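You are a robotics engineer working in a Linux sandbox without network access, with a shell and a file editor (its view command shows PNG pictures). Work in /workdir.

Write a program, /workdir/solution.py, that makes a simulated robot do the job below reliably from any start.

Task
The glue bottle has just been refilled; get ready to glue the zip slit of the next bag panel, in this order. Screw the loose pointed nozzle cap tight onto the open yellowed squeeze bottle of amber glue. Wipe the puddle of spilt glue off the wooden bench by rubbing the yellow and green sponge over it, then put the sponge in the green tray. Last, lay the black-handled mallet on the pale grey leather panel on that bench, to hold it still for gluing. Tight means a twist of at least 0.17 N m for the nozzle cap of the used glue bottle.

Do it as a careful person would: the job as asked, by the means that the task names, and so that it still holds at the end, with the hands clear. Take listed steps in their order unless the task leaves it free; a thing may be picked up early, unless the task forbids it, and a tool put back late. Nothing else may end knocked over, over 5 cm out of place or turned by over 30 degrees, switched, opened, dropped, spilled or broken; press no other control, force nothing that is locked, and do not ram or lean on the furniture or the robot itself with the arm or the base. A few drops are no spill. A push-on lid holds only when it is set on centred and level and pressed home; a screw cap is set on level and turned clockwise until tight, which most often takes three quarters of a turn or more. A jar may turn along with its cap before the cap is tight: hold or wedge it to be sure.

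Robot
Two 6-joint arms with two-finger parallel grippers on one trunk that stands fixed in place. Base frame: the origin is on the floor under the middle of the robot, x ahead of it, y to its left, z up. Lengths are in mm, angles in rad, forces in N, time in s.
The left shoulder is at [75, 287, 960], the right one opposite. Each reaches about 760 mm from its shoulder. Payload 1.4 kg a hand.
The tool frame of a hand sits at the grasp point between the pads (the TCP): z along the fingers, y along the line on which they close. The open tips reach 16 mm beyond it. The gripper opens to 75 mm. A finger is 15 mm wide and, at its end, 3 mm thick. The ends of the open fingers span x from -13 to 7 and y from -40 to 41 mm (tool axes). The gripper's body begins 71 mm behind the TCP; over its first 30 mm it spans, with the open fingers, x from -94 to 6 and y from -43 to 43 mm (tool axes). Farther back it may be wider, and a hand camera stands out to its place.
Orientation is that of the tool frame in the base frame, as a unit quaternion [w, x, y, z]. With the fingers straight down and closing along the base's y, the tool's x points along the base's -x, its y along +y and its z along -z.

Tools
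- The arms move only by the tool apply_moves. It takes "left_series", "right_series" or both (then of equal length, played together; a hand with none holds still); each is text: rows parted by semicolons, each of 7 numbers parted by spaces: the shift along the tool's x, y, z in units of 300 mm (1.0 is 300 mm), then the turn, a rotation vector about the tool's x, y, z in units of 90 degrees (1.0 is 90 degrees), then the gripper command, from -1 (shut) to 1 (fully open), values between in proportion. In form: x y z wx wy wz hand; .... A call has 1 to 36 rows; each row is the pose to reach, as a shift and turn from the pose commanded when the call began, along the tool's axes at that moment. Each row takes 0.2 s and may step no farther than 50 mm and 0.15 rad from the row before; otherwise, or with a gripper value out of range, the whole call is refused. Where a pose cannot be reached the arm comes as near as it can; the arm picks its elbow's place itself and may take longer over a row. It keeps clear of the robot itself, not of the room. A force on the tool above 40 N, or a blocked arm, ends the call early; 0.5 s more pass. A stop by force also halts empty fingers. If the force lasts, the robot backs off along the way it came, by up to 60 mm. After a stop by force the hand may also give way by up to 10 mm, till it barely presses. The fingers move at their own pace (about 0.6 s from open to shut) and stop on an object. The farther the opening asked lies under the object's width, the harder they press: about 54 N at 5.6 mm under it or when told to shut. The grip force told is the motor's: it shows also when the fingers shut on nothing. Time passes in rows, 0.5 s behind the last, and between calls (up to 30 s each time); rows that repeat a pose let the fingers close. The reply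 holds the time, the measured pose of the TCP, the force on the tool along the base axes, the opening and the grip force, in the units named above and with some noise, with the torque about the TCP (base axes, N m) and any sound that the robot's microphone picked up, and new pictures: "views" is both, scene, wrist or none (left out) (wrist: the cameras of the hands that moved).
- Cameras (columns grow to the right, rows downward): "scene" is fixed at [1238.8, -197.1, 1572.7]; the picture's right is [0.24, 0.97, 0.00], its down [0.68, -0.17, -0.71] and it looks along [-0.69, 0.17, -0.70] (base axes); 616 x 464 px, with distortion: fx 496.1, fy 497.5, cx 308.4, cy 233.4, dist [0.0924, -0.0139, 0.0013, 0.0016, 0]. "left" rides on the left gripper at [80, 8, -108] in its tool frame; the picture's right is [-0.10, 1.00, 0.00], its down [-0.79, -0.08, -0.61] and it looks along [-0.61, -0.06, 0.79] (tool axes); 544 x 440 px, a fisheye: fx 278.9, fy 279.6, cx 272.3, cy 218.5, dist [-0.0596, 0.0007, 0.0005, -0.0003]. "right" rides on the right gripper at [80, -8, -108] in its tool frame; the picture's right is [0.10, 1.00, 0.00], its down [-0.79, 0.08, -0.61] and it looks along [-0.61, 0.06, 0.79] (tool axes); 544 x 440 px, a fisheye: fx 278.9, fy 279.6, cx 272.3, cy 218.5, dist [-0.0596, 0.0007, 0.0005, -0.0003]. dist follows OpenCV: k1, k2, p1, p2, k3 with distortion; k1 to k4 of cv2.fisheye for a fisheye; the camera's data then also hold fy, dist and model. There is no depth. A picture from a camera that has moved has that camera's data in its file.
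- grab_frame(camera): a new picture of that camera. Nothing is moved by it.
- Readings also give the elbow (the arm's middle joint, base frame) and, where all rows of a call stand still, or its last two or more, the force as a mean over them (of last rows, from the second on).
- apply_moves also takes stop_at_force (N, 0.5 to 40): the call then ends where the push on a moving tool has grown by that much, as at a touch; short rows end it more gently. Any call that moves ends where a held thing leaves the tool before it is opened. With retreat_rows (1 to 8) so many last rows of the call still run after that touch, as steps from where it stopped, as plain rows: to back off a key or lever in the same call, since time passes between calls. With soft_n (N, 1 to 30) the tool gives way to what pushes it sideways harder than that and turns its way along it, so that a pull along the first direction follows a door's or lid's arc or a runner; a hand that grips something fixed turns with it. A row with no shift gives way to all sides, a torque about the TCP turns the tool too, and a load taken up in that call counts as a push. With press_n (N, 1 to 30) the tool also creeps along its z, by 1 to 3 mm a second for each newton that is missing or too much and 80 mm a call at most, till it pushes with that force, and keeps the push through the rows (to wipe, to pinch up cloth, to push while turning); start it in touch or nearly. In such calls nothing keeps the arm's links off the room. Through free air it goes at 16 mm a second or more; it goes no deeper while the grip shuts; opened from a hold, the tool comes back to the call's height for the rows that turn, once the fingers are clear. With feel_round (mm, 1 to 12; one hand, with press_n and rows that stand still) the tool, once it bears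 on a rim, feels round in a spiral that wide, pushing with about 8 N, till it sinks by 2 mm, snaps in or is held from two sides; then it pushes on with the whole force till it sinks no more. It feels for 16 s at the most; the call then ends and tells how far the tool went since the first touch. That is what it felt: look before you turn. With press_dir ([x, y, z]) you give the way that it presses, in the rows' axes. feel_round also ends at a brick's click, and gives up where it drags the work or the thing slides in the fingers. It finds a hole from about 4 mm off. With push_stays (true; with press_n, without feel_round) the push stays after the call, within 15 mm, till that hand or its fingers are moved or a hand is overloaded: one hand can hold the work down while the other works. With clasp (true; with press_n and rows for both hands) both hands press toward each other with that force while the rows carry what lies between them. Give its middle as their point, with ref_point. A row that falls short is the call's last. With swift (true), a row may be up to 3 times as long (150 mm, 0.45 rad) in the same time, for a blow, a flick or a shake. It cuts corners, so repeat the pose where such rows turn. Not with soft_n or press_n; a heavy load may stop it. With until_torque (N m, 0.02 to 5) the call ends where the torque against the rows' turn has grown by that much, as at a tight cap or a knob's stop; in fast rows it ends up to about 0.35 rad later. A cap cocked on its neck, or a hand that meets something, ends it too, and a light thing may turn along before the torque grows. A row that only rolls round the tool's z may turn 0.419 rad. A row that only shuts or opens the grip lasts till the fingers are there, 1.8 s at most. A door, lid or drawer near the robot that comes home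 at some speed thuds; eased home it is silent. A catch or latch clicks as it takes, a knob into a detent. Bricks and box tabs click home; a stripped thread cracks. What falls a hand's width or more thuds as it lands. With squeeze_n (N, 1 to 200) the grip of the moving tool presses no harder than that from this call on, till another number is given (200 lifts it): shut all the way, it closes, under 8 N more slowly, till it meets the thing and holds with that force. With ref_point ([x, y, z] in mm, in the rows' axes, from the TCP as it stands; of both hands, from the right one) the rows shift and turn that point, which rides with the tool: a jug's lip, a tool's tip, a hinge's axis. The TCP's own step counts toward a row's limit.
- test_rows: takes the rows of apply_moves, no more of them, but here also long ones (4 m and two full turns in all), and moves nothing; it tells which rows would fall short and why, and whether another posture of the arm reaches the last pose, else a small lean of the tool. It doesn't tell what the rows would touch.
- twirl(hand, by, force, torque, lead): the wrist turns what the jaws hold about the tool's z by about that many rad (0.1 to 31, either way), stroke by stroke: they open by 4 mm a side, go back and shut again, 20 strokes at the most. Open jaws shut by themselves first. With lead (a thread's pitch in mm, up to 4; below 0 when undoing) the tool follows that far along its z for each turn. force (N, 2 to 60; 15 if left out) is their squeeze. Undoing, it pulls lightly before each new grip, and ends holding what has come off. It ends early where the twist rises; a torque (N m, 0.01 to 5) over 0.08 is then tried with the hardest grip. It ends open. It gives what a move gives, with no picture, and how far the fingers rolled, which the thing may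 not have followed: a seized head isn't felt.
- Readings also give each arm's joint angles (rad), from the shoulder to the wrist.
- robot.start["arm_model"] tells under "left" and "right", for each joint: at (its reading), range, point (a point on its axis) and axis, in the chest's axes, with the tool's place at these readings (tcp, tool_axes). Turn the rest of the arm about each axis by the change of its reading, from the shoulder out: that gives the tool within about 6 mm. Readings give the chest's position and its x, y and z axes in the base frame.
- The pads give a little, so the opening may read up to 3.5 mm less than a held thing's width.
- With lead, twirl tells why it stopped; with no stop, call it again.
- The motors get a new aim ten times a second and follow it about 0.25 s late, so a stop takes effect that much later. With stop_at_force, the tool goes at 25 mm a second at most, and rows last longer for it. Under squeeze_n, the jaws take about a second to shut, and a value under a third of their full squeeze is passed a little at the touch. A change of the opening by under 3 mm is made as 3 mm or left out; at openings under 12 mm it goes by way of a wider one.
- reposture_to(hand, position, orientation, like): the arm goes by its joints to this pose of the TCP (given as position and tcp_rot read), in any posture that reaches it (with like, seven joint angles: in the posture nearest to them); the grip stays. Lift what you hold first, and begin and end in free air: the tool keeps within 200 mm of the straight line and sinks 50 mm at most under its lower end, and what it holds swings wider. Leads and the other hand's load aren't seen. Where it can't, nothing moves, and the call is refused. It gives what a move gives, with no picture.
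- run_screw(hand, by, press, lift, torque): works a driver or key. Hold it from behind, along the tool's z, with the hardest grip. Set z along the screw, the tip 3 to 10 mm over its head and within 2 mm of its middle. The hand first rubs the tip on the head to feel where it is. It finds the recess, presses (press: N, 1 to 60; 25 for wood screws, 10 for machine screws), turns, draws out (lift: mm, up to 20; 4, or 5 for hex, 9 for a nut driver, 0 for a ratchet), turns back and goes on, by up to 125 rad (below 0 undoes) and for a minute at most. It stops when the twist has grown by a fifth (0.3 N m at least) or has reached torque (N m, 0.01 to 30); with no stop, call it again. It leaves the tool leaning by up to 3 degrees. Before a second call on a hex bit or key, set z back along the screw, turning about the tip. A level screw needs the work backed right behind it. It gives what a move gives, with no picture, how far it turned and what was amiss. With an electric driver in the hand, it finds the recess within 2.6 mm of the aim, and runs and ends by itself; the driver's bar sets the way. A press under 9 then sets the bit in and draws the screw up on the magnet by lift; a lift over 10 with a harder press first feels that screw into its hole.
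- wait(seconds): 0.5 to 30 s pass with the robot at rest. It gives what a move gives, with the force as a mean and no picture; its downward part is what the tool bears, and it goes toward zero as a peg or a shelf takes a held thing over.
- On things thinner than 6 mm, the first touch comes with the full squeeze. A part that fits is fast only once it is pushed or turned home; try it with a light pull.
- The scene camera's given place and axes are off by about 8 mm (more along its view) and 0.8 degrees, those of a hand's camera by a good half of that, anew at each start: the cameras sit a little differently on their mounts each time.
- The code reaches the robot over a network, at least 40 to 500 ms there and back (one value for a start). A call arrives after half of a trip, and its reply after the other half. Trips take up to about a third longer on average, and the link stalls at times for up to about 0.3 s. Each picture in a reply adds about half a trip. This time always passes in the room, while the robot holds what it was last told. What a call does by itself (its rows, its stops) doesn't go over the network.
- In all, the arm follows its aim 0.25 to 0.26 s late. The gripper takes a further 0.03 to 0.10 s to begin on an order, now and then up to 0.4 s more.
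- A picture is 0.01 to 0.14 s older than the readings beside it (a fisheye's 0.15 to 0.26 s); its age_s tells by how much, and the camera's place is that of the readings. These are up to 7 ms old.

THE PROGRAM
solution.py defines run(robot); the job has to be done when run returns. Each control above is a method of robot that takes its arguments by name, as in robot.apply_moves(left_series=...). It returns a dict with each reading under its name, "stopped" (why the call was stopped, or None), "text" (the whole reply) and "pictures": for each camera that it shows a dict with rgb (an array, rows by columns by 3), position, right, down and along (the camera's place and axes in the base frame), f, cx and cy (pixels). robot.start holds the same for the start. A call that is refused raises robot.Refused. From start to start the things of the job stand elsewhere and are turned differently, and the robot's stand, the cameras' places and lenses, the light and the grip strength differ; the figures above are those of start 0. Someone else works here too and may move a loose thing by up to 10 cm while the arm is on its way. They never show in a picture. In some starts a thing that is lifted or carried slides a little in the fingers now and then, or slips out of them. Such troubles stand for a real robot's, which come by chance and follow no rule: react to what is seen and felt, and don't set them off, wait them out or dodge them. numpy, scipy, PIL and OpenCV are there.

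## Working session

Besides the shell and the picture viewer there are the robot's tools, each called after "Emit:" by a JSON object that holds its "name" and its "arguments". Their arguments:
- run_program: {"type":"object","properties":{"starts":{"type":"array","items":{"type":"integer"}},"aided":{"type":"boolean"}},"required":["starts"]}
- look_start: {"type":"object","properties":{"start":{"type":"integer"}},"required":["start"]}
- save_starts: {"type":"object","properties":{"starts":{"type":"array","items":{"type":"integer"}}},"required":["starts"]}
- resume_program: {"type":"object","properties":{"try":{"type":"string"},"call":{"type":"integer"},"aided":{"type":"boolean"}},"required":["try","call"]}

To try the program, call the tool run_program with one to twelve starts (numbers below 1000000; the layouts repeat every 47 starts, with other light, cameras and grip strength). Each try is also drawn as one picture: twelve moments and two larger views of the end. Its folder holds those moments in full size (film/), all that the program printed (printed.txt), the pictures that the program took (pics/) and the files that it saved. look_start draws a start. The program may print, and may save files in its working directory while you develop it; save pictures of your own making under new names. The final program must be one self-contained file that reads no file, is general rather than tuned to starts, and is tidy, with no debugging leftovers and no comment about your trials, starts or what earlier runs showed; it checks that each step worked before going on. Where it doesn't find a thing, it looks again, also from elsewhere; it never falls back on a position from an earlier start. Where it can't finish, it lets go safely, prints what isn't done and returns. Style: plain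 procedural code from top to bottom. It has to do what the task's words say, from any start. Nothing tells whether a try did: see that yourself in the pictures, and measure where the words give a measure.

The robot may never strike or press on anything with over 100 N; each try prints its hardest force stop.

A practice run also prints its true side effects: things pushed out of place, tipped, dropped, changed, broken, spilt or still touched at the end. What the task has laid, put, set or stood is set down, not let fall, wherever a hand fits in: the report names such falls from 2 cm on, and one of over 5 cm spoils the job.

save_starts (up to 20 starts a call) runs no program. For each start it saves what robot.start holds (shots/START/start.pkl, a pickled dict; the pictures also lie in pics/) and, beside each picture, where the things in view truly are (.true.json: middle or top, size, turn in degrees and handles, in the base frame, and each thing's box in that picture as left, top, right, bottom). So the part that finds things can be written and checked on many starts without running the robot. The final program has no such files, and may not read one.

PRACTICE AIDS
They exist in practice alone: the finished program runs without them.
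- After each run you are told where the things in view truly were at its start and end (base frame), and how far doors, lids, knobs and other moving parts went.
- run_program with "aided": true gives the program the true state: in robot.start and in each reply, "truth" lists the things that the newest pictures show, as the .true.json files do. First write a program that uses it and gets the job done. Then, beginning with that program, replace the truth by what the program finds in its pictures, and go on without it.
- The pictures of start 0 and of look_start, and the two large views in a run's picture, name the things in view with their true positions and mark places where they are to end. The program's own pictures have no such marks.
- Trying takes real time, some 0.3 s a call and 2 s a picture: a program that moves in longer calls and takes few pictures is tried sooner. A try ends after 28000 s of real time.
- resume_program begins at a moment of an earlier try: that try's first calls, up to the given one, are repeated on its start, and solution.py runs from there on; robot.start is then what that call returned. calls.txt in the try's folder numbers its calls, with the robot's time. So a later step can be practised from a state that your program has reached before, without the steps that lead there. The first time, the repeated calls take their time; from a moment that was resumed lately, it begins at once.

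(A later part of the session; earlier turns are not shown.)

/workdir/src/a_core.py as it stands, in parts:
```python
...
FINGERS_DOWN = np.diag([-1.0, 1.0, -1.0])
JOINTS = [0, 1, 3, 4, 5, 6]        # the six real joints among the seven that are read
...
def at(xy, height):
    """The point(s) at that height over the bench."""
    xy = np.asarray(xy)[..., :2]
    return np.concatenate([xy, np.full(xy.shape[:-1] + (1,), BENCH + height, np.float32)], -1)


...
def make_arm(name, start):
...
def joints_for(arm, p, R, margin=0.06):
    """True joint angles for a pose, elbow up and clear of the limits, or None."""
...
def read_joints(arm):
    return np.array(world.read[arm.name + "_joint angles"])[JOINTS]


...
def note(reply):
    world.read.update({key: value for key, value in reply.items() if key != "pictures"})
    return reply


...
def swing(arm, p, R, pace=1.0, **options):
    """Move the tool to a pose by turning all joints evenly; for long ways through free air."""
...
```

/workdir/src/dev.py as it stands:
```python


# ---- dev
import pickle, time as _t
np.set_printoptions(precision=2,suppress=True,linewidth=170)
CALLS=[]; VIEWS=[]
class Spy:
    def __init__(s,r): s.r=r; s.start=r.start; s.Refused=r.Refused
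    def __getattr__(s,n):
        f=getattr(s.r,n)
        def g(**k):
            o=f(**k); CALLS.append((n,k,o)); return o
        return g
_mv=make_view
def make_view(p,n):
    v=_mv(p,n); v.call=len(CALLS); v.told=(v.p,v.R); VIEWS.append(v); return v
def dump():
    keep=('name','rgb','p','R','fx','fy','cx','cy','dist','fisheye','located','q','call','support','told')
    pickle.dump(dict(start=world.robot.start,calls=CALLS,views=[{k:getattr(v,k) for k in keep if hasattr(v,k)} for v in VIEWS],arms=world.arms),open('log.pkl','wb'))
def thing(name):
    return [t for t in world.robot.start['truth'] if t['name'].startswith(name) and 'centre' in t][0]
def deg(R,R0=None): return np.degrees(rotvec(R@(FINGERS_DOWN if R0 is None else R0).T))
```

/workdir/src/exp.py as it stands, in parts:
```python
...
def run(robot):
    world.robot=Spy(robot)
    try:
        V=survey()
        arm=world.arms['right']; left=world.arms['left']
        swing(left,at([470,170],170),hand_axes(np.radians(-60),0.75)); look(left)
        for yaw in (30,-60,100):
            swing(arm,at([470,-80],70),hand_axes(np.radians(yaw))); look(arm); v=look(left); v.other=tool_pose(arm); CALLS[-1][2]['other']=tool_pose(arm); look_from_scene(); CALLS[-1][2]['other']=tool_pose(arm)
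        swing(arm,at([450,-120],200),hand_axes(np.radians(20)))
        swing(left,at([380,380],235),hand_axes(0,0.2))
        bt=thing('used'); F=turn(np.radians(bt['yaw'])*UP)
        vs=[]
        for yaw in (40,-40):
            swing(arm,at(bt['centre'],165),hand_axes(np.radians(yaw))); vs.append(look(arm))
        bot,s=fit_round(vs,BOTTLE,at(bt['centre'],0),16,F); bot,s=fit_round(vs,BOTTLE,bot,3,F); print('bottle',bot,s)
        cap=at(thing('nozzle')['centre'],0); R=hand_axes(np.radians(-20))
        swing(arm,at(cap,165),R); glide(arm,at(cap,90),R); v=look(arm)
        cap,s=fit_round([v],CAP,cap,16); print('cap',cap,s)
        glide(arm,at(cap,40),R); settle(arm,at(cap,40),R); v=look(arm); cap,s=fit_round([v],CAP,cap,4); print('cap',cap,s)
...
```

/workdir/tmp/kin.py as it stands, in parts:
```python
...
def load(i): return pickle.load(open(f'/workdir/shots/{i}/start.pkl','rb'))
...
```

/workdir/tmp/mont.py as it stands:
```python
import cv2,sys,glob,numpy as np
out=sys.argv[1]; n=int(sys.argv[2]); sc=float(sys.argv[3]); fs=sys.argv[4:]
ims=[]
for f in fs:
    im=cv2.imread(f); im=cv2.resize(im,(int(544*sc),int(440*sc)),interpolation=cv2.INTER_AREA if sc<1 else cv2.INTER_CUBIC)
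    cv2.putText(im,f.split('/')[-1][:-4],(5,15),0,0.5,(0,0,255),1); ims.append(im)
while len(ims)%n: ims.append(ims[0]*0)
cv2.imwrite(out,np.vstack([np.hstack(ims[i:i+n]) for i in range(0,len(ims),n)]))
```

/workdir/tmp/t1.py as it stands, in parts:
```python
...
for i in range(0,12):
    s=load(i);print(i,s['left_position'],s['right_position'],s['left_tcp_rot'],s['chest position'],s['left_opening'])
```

View /workdir/tmp/m.png

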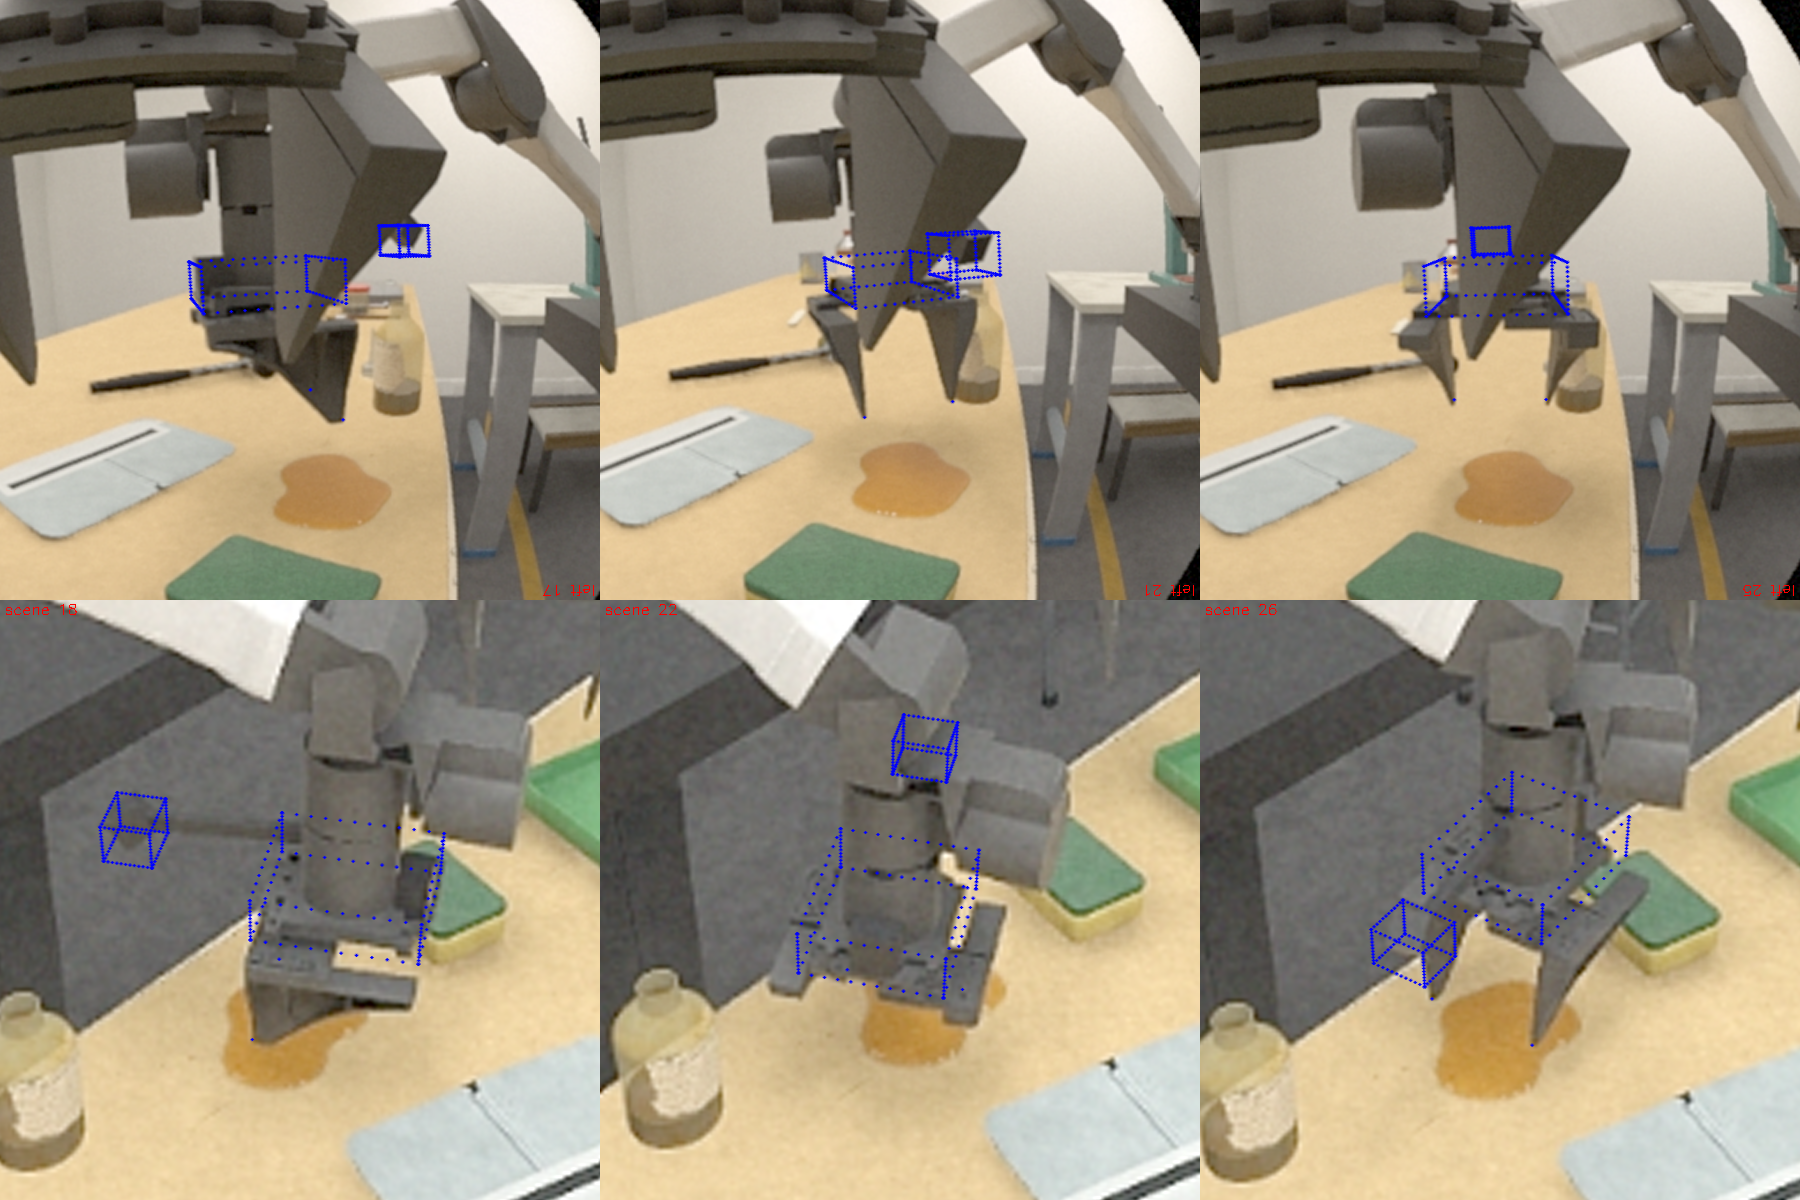

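```bash
cd /workdir; python3 - <<'E'
s=open('src/exp.py').read()
a=s.index("        swing(left,at([470,170]"); b=s.index("        bt=thing")
s=s[:a]+s[b:]
open('src/exp.py','w').write(s)
E
cat src/a_core.py src/b_see.py src/dev.py src/exp.py > solution.py
```

```text
(no output)
```

Emit:
{"name": "run_program", "arguments": {"starts": [3], "aided": true}}

```text
start 3: the program ran to its end; ended at 170 s after 79 calls; force stops 0; side effects: sponge was laid on the spill, not wiped over it; picture: runs/008_start3/film.png
truly, at the start (base frame, mm): used glue bottle middle [403.0, -237.0, 819.0], turned 91.0 degrees; sponge middle [451.0, 107.0, 776.0]; tray for finished tags top [515.0, 328.0, 763.0], turned 165.0 degrees; two-faced mallet middle [691.0, -289.0, 772.0], turned 128.0 degrees; top panel of the left pile middle [650.0, -36.0, 763.0], its own corners [[611.0, 78.0, 764.0], [549.0, -103.0, 762.0], [674.0, -146.0, 763.0], [736.0, 36.0, 762.0]], 100% lying open; nozzle cap of the used glue bottle middle [440.0, -360.0, 793.0], turned -90.0 degrees; tray for finished tags middle [515.0, 328.0, 772.0], turned 165.0 degrees
truly, at the end (base frame, mm): used glue bottle middle [405.0, -241.0, 819.0], turned 173.0 degrees; sponge middle [451.0, 107.0, 776.0]; tray for finished tags top [515.0, 328.0, 763.0], turned 165.0 degrees; two-faced mallet middle [691.0, -289.0, 772.0], turned 128.0 degrees; top panel of the left pile middle [650.0, -36.0, 763.0], its own corners [[611.0, 78.0, 764.0], [549.0, -103.0, 762.0], [674.0, -146.0, 763.0], [736.0, 36.0, 762.0]], 100% lying open; nozzle cap of the used glue bottle middle [405.0, -241.0, 904.0], turned -106.0 degrees; tray for finished tags middle [515.0, 328.0, 772.0], turned 165.0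 degrees; pencil middle [730.0, 360.0, 764.0], turned -80.0 degrees
>> ["right joints allow a turn about the tool's z of: [3.142, -1.047]"]
55 turn [ 409.48 -235.02  131.9 ] [ 2.71 -0.21] yaw 21 open 30.8 16.3 F [-2.0, -0.1, 11.3] T [-0.13, 0.09, 0.08] None
   >> ["right joints allow a turn about the tool's z of: [2.269, -1.92]"]
56 turn [ 409.93 -235.73  131.36] [ 2.34 -0.5 ] yaw -29 open 30.5 16.4 F [3.6, -1.1, 12.8] T [-0.24, 0.06, 0.1] None
   >> ["right joints allow a turn about the tool's z of: [1.396, -2.793]"]
57 turn [ 408.88 -235.75  130.23] [ 2.22 -0.12] yaw -80 open 30.8 16.6 F [1.6, -2.1, 12.3] T [-0.05, 0.22, 0.07] None
   >> ["right joints allow a turn about the tool's z of: [0.524, -3.665]"]
60 back [ 409.93 -235.35  115.36] [ 0.66 -0.51] yaw 69 open 45.1 1.7 F [4.6, 0.5, 12.2] T [0.19, 0.08, -0.09] None
61 shut [ 406.41 -236.77  118.32] [ 0.3  -1.27] yaw 70 open 30.5 37.8 F [0.8, -0.3, 12.2] T [0.16, 0.13, 0.02] None
62 turn [ 400.36 -236.36  118.38] [-0.44 -1.08] yaw 21 open 30.2 37.0 F [0.9, 0.6, 13.0] T [-0.05, 0.01, 0.13] None
   >> ["right joints allow a turn about the tool's z of: [2.269, -1.92]"]
63 turn [ 400.94 -235.45  118.37] [-0.62 -0.35] yaw -29 open 30.2 37.2 F [5.1, 0.2, 12.9] T [-0.22, 0.11, 0.16] None
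   >> ["right joints allow a turn about the tool's z of: [1.396, -2.793]"]
64 turn [ 402.46 -230.96  117.69] [-0.34  0.39] yaw -79 open 30.2 36.7 F [1.4, -0.8, 11.9] T [-0.25, 0.18, 0.11] None
   >> ["right joints allow a turn about the tool's z of: [0.524, -3.665]"]
67 back [ 401.24 -241.86  117.09] [-0.66 -1.97] yaw 68 open 45.1 0.1 F [2.0, 1.2, 12.5] T [0.09, -0.18, -0.05] None
68 shut [ 399.62 -243.79  119.78] [-0.77 -2.6 ] yaw 68 open 30.2 33.8 F [-2.8, 0.1, 11.8] T [0.12, -0.03, -0.01] None
69 turn [ 395.14 -241.37  119.67] [-1.94 -1.85] yaw 20 open 30.2 33.7 F [-2.1, 0.2, 11.7] T [0.05, -0.05, 0.14] None
   >> ["right joints allow a turn about the tool's z of: [2.269, -1.92]"]
70 turn [ 395.7  -235.39  119.33] [-1.8   0.21] yaw -30 open 30.2 33.1 F [-4.4, -1.0, 10.7] T [-0.06, -0.07, 0.13] None
   >> ["right joints allow a turn about the tool's z of: [1.396, -2.793]"]
71 turn [ 401.75 -228.54  119.11] [-0.67  1.75] yaw -80 open 30.2 33.6 F [1.2, 0.5, 12.2] T [-0.15, -0.04, 0.07] None
   >> ["right joints allow a turn about the tool's z of: [0.524, -3.665]"]
74 back [ 403.36 -246.84  117.45] [ 0.03 -3.48] yaw 68 open 45.1 0.1 F [0.7, 0.5, 12.3] T [0.14, -0.11, -0.07] None
75 shut [ 400.48 -248.49  118.4 ] [-0.64 -4.03] yaw 68 open 30.2 36.2 F [-0.2, 0.5, 12.7] T [0.1, 0.21, -0.08] None
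```

```bash
cd /workdir; head -27 runs/008_start3/printed.txt | cut -c1-170;  python3 tmp/mont.py tmp/m.png 4 0.8 $(ls runs/008_start3/pics/*right.png | tail -8)
```

```text
bottle [ 405.75 -234.88  760.  ] 0.6562419
cap [ 444.  -358.5  760. ] 0.73925227
cap [ 444.25 -358.5   760.  ] 0.7509365
28 settled [ 445.84 -358.69   32.09] [ 0.3  -0.46] yaw -20 open 47.9 0.1 F [-1.1, 0.7, -0.1] T [0.02, -0.05, 0.0] None
29 down [ 446.9  -358.21   23.41] [ 0.89 -0.04] yaw -20 open 47.9 0.1 F [0.9, 0.2, 2.0] T [0.0, 0.03, -0.08] None
30 shut [ 446.61 -358.02   22.18] [0.66 0.29] yaw -20 open 30.5 16.5 F [-1.1, 0.9, 1.0] T [0.01, 0.0, 0.0] None
cap [ 445.12 -356.75  760.  ] 0.7427436 [ 1.99  0.17 22.27]
32 lifted [ 442.88 -357.55  163.45] [-0.75  0.52] yaw -20 open 30.5 16.3 F [1.9, 0.6, -1.4] T [0.03, -0.04, -0.04] None
held [ 1.68  0.42 22.28] 0.7418817
bottle [ 405.12 -234.5   760.  ] 0.6737593
43 over [ 407.28 -233.04  151.24] [0.12 0.06] yaw 70 open 30.5 16.7 F [0.7, 0.0, 0.1] T [-0.02, -0.02, 0.03] None
[ 406.59 -233.07  910.27]
44 step [ 407.51 -233.33  149.14] [0.16 0.31] yaw 70 open 30.5 16.5 F [1.2, 1.7, 1.6] T [-0.04, 0.03, 0.0] None
45 step [ 407.54 -233.22  147.04] [0.22 0.32] yaw 70 open 30.5 16.5 F [1.0, 1.6, 0.9] T [-0.08, 0.02, -0.02] None
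46 step [ 407.67 -233.31  144.75] [0.38 0.37] yaw 70 open 30.5 15.9 F [0.6, 0.7, 0.4] T [-0.03, 0.0, -0.02] None
47 step [ 407.2  -233.1   142.65] [0.44 0.39] yaw 70 open 30.5 16.6 F [-0.1, 1.2, 1.3] T [-0.08, 0.01, -0.03] None
48 step [ 407.92 -232.79  140.26] [0.6  0.44] yaw 70 open 30.5 16.4 F [-3.4, -0.6, 1.3] T [-0.04, 0.02, 0.05] None
49 step [ 408.06 -233.18  137.75] [0.55 0.42] yaw 70 open 30.5 16.8 F [-1.2, 0.3, 1.7] T [-0.05, 0.06, -0.02] None
50 step [ 407.5  -232.87  133.94] [0.55 0.42] yaw 70 open 30.5 16.7 F [-1.1, 0.4, 1.7] T [-0.08, 0.0, -0.01] None
51 step [ 407.71 -233.07  133.64] [0.55 0.42] yaw 70 open 30.5 16.4 F [1.8, 0.3, 3.9] T [0.08, 0.06, 0.01] None
54 press [ 408.64 -233.52  133.16] [1.15 0.08] yaw 70 open 30.5 16.2 F [4.7, 1.6, 11.4] T [0.18, 0.18, 0.03] None
   >> ["right joints allow a turn about the tool's z of: [3.142, -1.047]"]
55 turn [ 409.48 -235.02  131.9 ] [ 2.71 -0.21] yaw 21 open 30.8 16.3 F [-2.0, -0.1, 11.3] T [-0.13, 0.09, 0.08] None
   >> ["right joints allow a turn about the tool's z of: [2.269, -1.92]"]
56 turn [ 409.93 -235.73  131.36] [ 2.34 -0.5 ] yaw -29 open 30.5 16.4 F [3.6, -1.1, 12.8] T [-0.24, 0.06, 0.1] None
   >> ["right joints allow a turn about the tool's z of: [1.396, -2.793]"]
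57 turn [ 408.88 -235.75  130.23] [ 2.22 -0.12] yaw -80 open 30.8 16.6 F [1.6, -2.1, 12.3] T [-0.05, 0.22, 0.07] None
```

View /workdir/tmp/m.png

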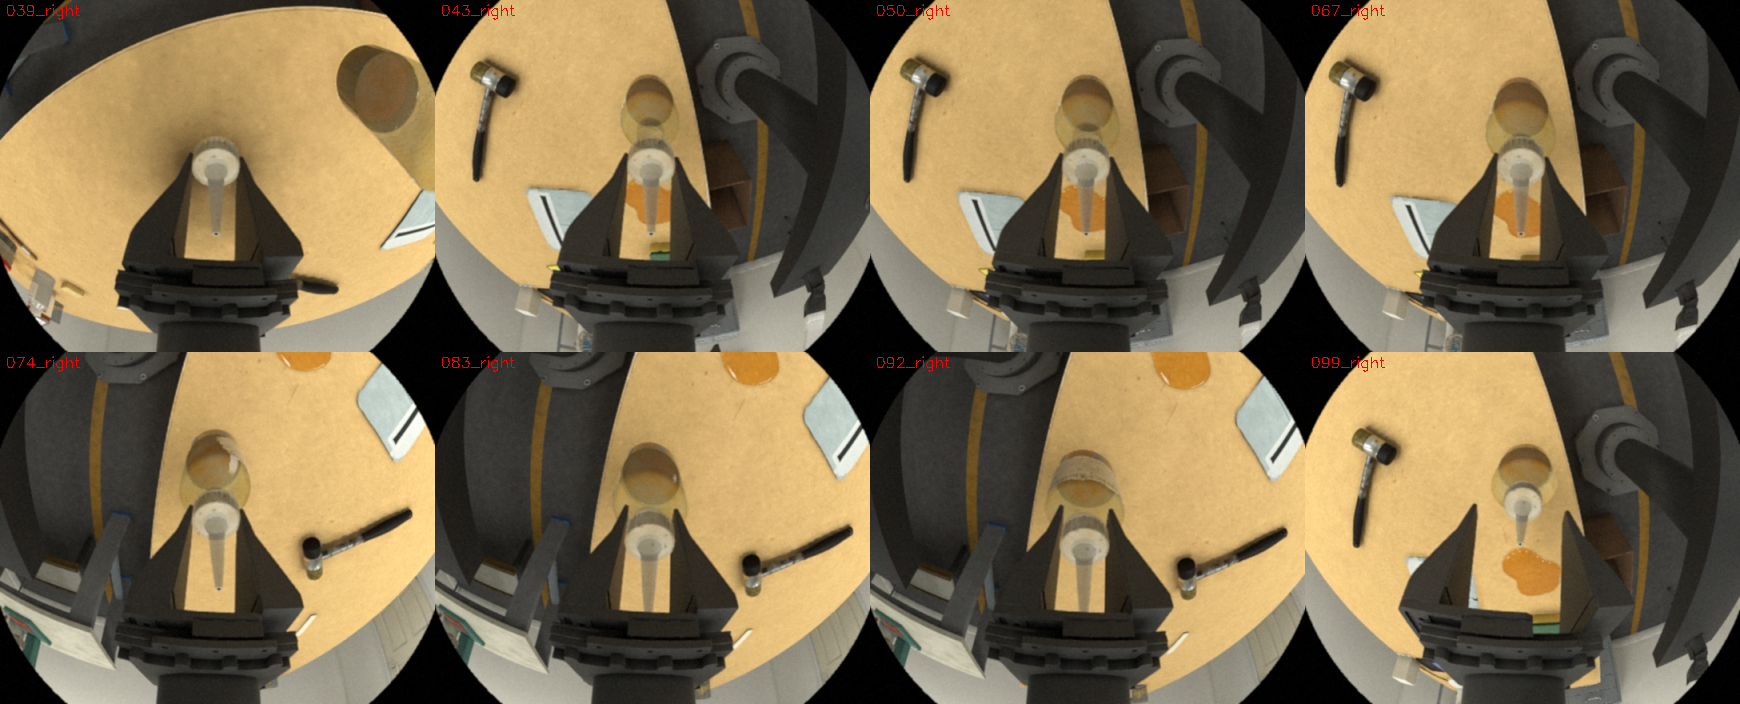

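```bash
cd /workdir; cat > tmp/tr.py <<'E'
import pickle,sys
L=pickle.load(open(f'/workdir/runs/{sys.argv[1]}/log.pkl','rb'))
last=None
for i,(n,k,o) in enumerate(L['calls']):
    t=[(x['name'][:6],x.get('centre'),x.get('yaw'),x.get('tilt'),x.get('foot_top_z'),{a:b for a,b in x.items() if a not in('name','centre','yaw','tilt','foot_top_z','size','box','corners','top_z','own_corners')}) for x in o.get('truth',[]) if x['name'].startswith(tuple(sys.argv[2].split(',')))]
    if t and t!=last and n=='grab_frame': print(i+1,t); last=t
E
python3 tmp/tr.py 008_start3 used,nozz
```

```text
2 [('used g', [403.0, -237.0, 819.0], 91.0, 0, [760.0, 878.0], {}), ('nozzle', [440.0, -360.0, 793.0], -90.0, 0, [760.0, 827.0], {})]
31 [('used g', [403.0, -237.0, 819.0], 91.0, 0, [760.0, 878.0], {}), ('nozzle', [441.0, -358.0, 794.0], -90.0, 0, [760.0, 827.0], {})]
34 [('used g', [403.0, -237.0, 819.0], 91.0, 0, [760.0, 878.0], {}), ('nozzle', [402.0, -240.0, 940.0], -1.0, 1, [907.0, 974.0], {})]
39 [('used g', [403.0, -237.0, 819.0], 91.0, 0, [760.0, 878.0], {}), ('nozzle', [404.0, -236.0, 920.0], 0.0, 1, [886.0, 954.0], {})]
52 [('used g', [405.0, -237.0, 819.0], 91.0, 1, [760.0, 879.0], {}), ('nozzle', [404.0, -237.0, 904.0], 0.0, 1, [870.0, 938.0], {})]
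58 [('used g', [405.0, -238.0, 819.0], 89.0, 0, [760.0, 878.0], {}), ('nozzle', [405.0, -238.0, 902.0], -151.0, 0, [868.0, 936.0], {})]
65 [('used g', [401.0, -238.0, 819.0], -49.0, 0, [760.0, 878.0], {}), ('nozzle', [401.0, -238.0, 902.0], 103.0, 0, [869.0, 936.0], {})]
72 [('used g', [401.0, -238.0, 819.0], 169.0, 0, [760.0, 878.0], {}), ('nozzle', [401.0, -237.0, 904.0], 101.0, 0, [870.0, 937.0], {})]
78 [('used g', [405.0, -241.0, 819.0], 173.0, 0, [760.0, 878.0], {}), ('nozzle', [405.0, -241.0, 904.0], -106.0, 0, [870.0, 937.0], {})]
```

```bash
cd /workdir; cat > tmp/t12.py <<'E'
from off import *
L=pickle.load(open('/workdir/runs/005_start0/log.pkl','rb'))
note(L[0]); a=make_arm('right',L[0]); p0=np.array(L[0]['right_position']); prev=read_joints(a)
for r in L[1:]:
    q=np.array(r['right_joint angles'])[JOINTS]; qc=joints_for(a,p0+r['cmd'],FINGERS_DOWN)
    print(np.round((qc-q)*1000).astype(int),np.round((q-prev)*1000).astype(int),end=' | ' if len(L)%2 else ' | '); prev=q
    if L.index(r)%2==0: print() if False else None
    print()
E
cd tmp; python3 - <<'E'
import re
s=open('t12.py').read().replace("    if L.index(r)%2==0: print() if False else None\n","")
open('t12.py','w').write(s)
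E
python3 t12.py | paste - - 
```

```text
[  2  17 -29   5  -2  -2] [-607  560 -240 -314   11 -604] | 	[  2  17 -29   5  -2  -2] [0 0 0 0 0 0] | 
[  2  12 -20   8   0  -1] [  1  14 -23   3  -2   0] | 	[  2  11 -15   6   0   0] [  0  10 -19   7   0   0] | 
[  1  11 -14   7   0   1] [  2   9 -16   5   0   0] | 	[  2  10 -13   4   0   2] [  0   9 -16   9   0   0] | 
[1 2 0 0 0 1] [ 0  0  2 -2  0  0] | 	[ 2 -5  5 -3  0  0] [-2 -2 10 -3  0  0] | 
[  2 -14   3  -2   0  -1] [ 0  0 16 -6  0  0] | 	[  1 -19  -1  -1   0  -2] [ 0 -4 18 -7  0  0] | 
[  0 -19   3  -3   0  -2] [ 0 -8 10 -3  0  0] | 	[  0 -21   8  -6   0  -3] [-1 -7  9 -3  0  0] | 
[ -1 -20   8  -7   0  -4] [ 0 -9 14 -4  0  0] | 	[ -1 -12  -4  -2   0  -3] [ 1  0 -2  0  0  0] | 
[ 0 -5 -9  0  0 -2] [ 0  2 -9  4  0  0] | 	[ 1  3 -9  4  0 -2] [  0   0 -14   1   0   0] | 
[ 3  2 -6  3  0  3] [2 0 0 0 0 0] | 	[ 5  0 -3  2  0  5] [3 0 0 0 0 3] | 
[ 3 -1 -1  1  0  5] [6 0 0 0 0 4] | 	[ 3 -3  0  0  0  5] [5 0 2 0 0 5] | 
[ 0 -1 -3  1  0  2] [-2  0  0  0  0 -2] | 	[-1  0 -5  2  0 -1] [-3  0  0  0  0 -1] | 
[-4  2 -8  3  0 -4] [-2  0  0  0  0 -2] | 	[ -3   3 -11   4   0  -4] [-5  0  0  0  0 -5] | 
[ -4   5 -13   5   0  -4] [-4  0  0  0  0 -4] | 	[ -3   6 -13   4   0  -6] [-5  1 -3  2  0 -3] | 
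[ -5   8 -16   5   0  -6] [-3 -1  0  0  0 -4] | 	[ -1   6 -13   4   0  -2] [1 1 0 0 0 0] | 
[  1   5 -10   3   0   1] [ 2 -1  0  0  0  2] | 	[ 2  2 -8  2  0  1] [4 1 0 0 0 4] | 
[  2   1 -12   4   0   1] [ 0  0 -2  5  0  0] | 	[  2   0 -14   7   0   1] [ 0  0 -4  5  0  0] | 
[ 2 -1 -9  7  0  1] [  0   0 -12   7   0   0] | 	[  4  -1 -13   8   0   1] [-2  0 -3  7  0  0] | 
[ 4 -1 -6  0  0  1] [0 0 0 0 0 0] | 	[ 2  0  1 -6  0  1] [ 2  0  0 -1  0  0] | 
[ 2  1  2 -3  0  1] [  0   0   5 -11   0   0] | 	[ 2  2  6 -7  0  1] [ 0  0  2 -3  0  0] | 
[ 2  4 -2 -2  0  1] [  0  -1  15 -12   0   0] | 	[ 2  5  2 -4  0  1] [ 0  0  2 -6  0  0] | 
[ 2  6  1 -4  0  1] [ 0  1  7 -7  0  0] | 	[ 2  4 -5  3  0  1] [0 0 0 0 0 0] | 
[ 2  3 -9  5  0  1] [ 0  0 -2  6  0  0] | 	[  2   2 -16   7   0   1] [0 0 0 5 0 0] | 
[-1  2 -6  5  0 -2] [  3   0 -10   2   0   3] | 	[ 1  5 -8  7  0 -1] [-2  2 -5  1  0  0] | 
[-1  2 -4  4  0 -2] [ 4  2 -2  2  0  3] | 	[ 1  1 -3  3  0 -1] [-2  0 -5  5  0 -1] | 
[ 1  0 -4  4  0 -2] [-2 -2 10 -7  0 -2] | 	[-3  7 -2 -5  0 -5] [ 4 -7 -2  9  0  3] | 
[-3  8  1 -2  2 -6] [  0   4 -10   0  -2   2] | 	[-2 12  3 -5  2 -4] [ 1 -5  0  2  0  0] | 
[-2 10 -1 -2  2 -4] [0 1 0 1 0 0] | 	[-3 10  3 -3  2 -4] [-1 -3  5 -5  0 -3] | 
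```

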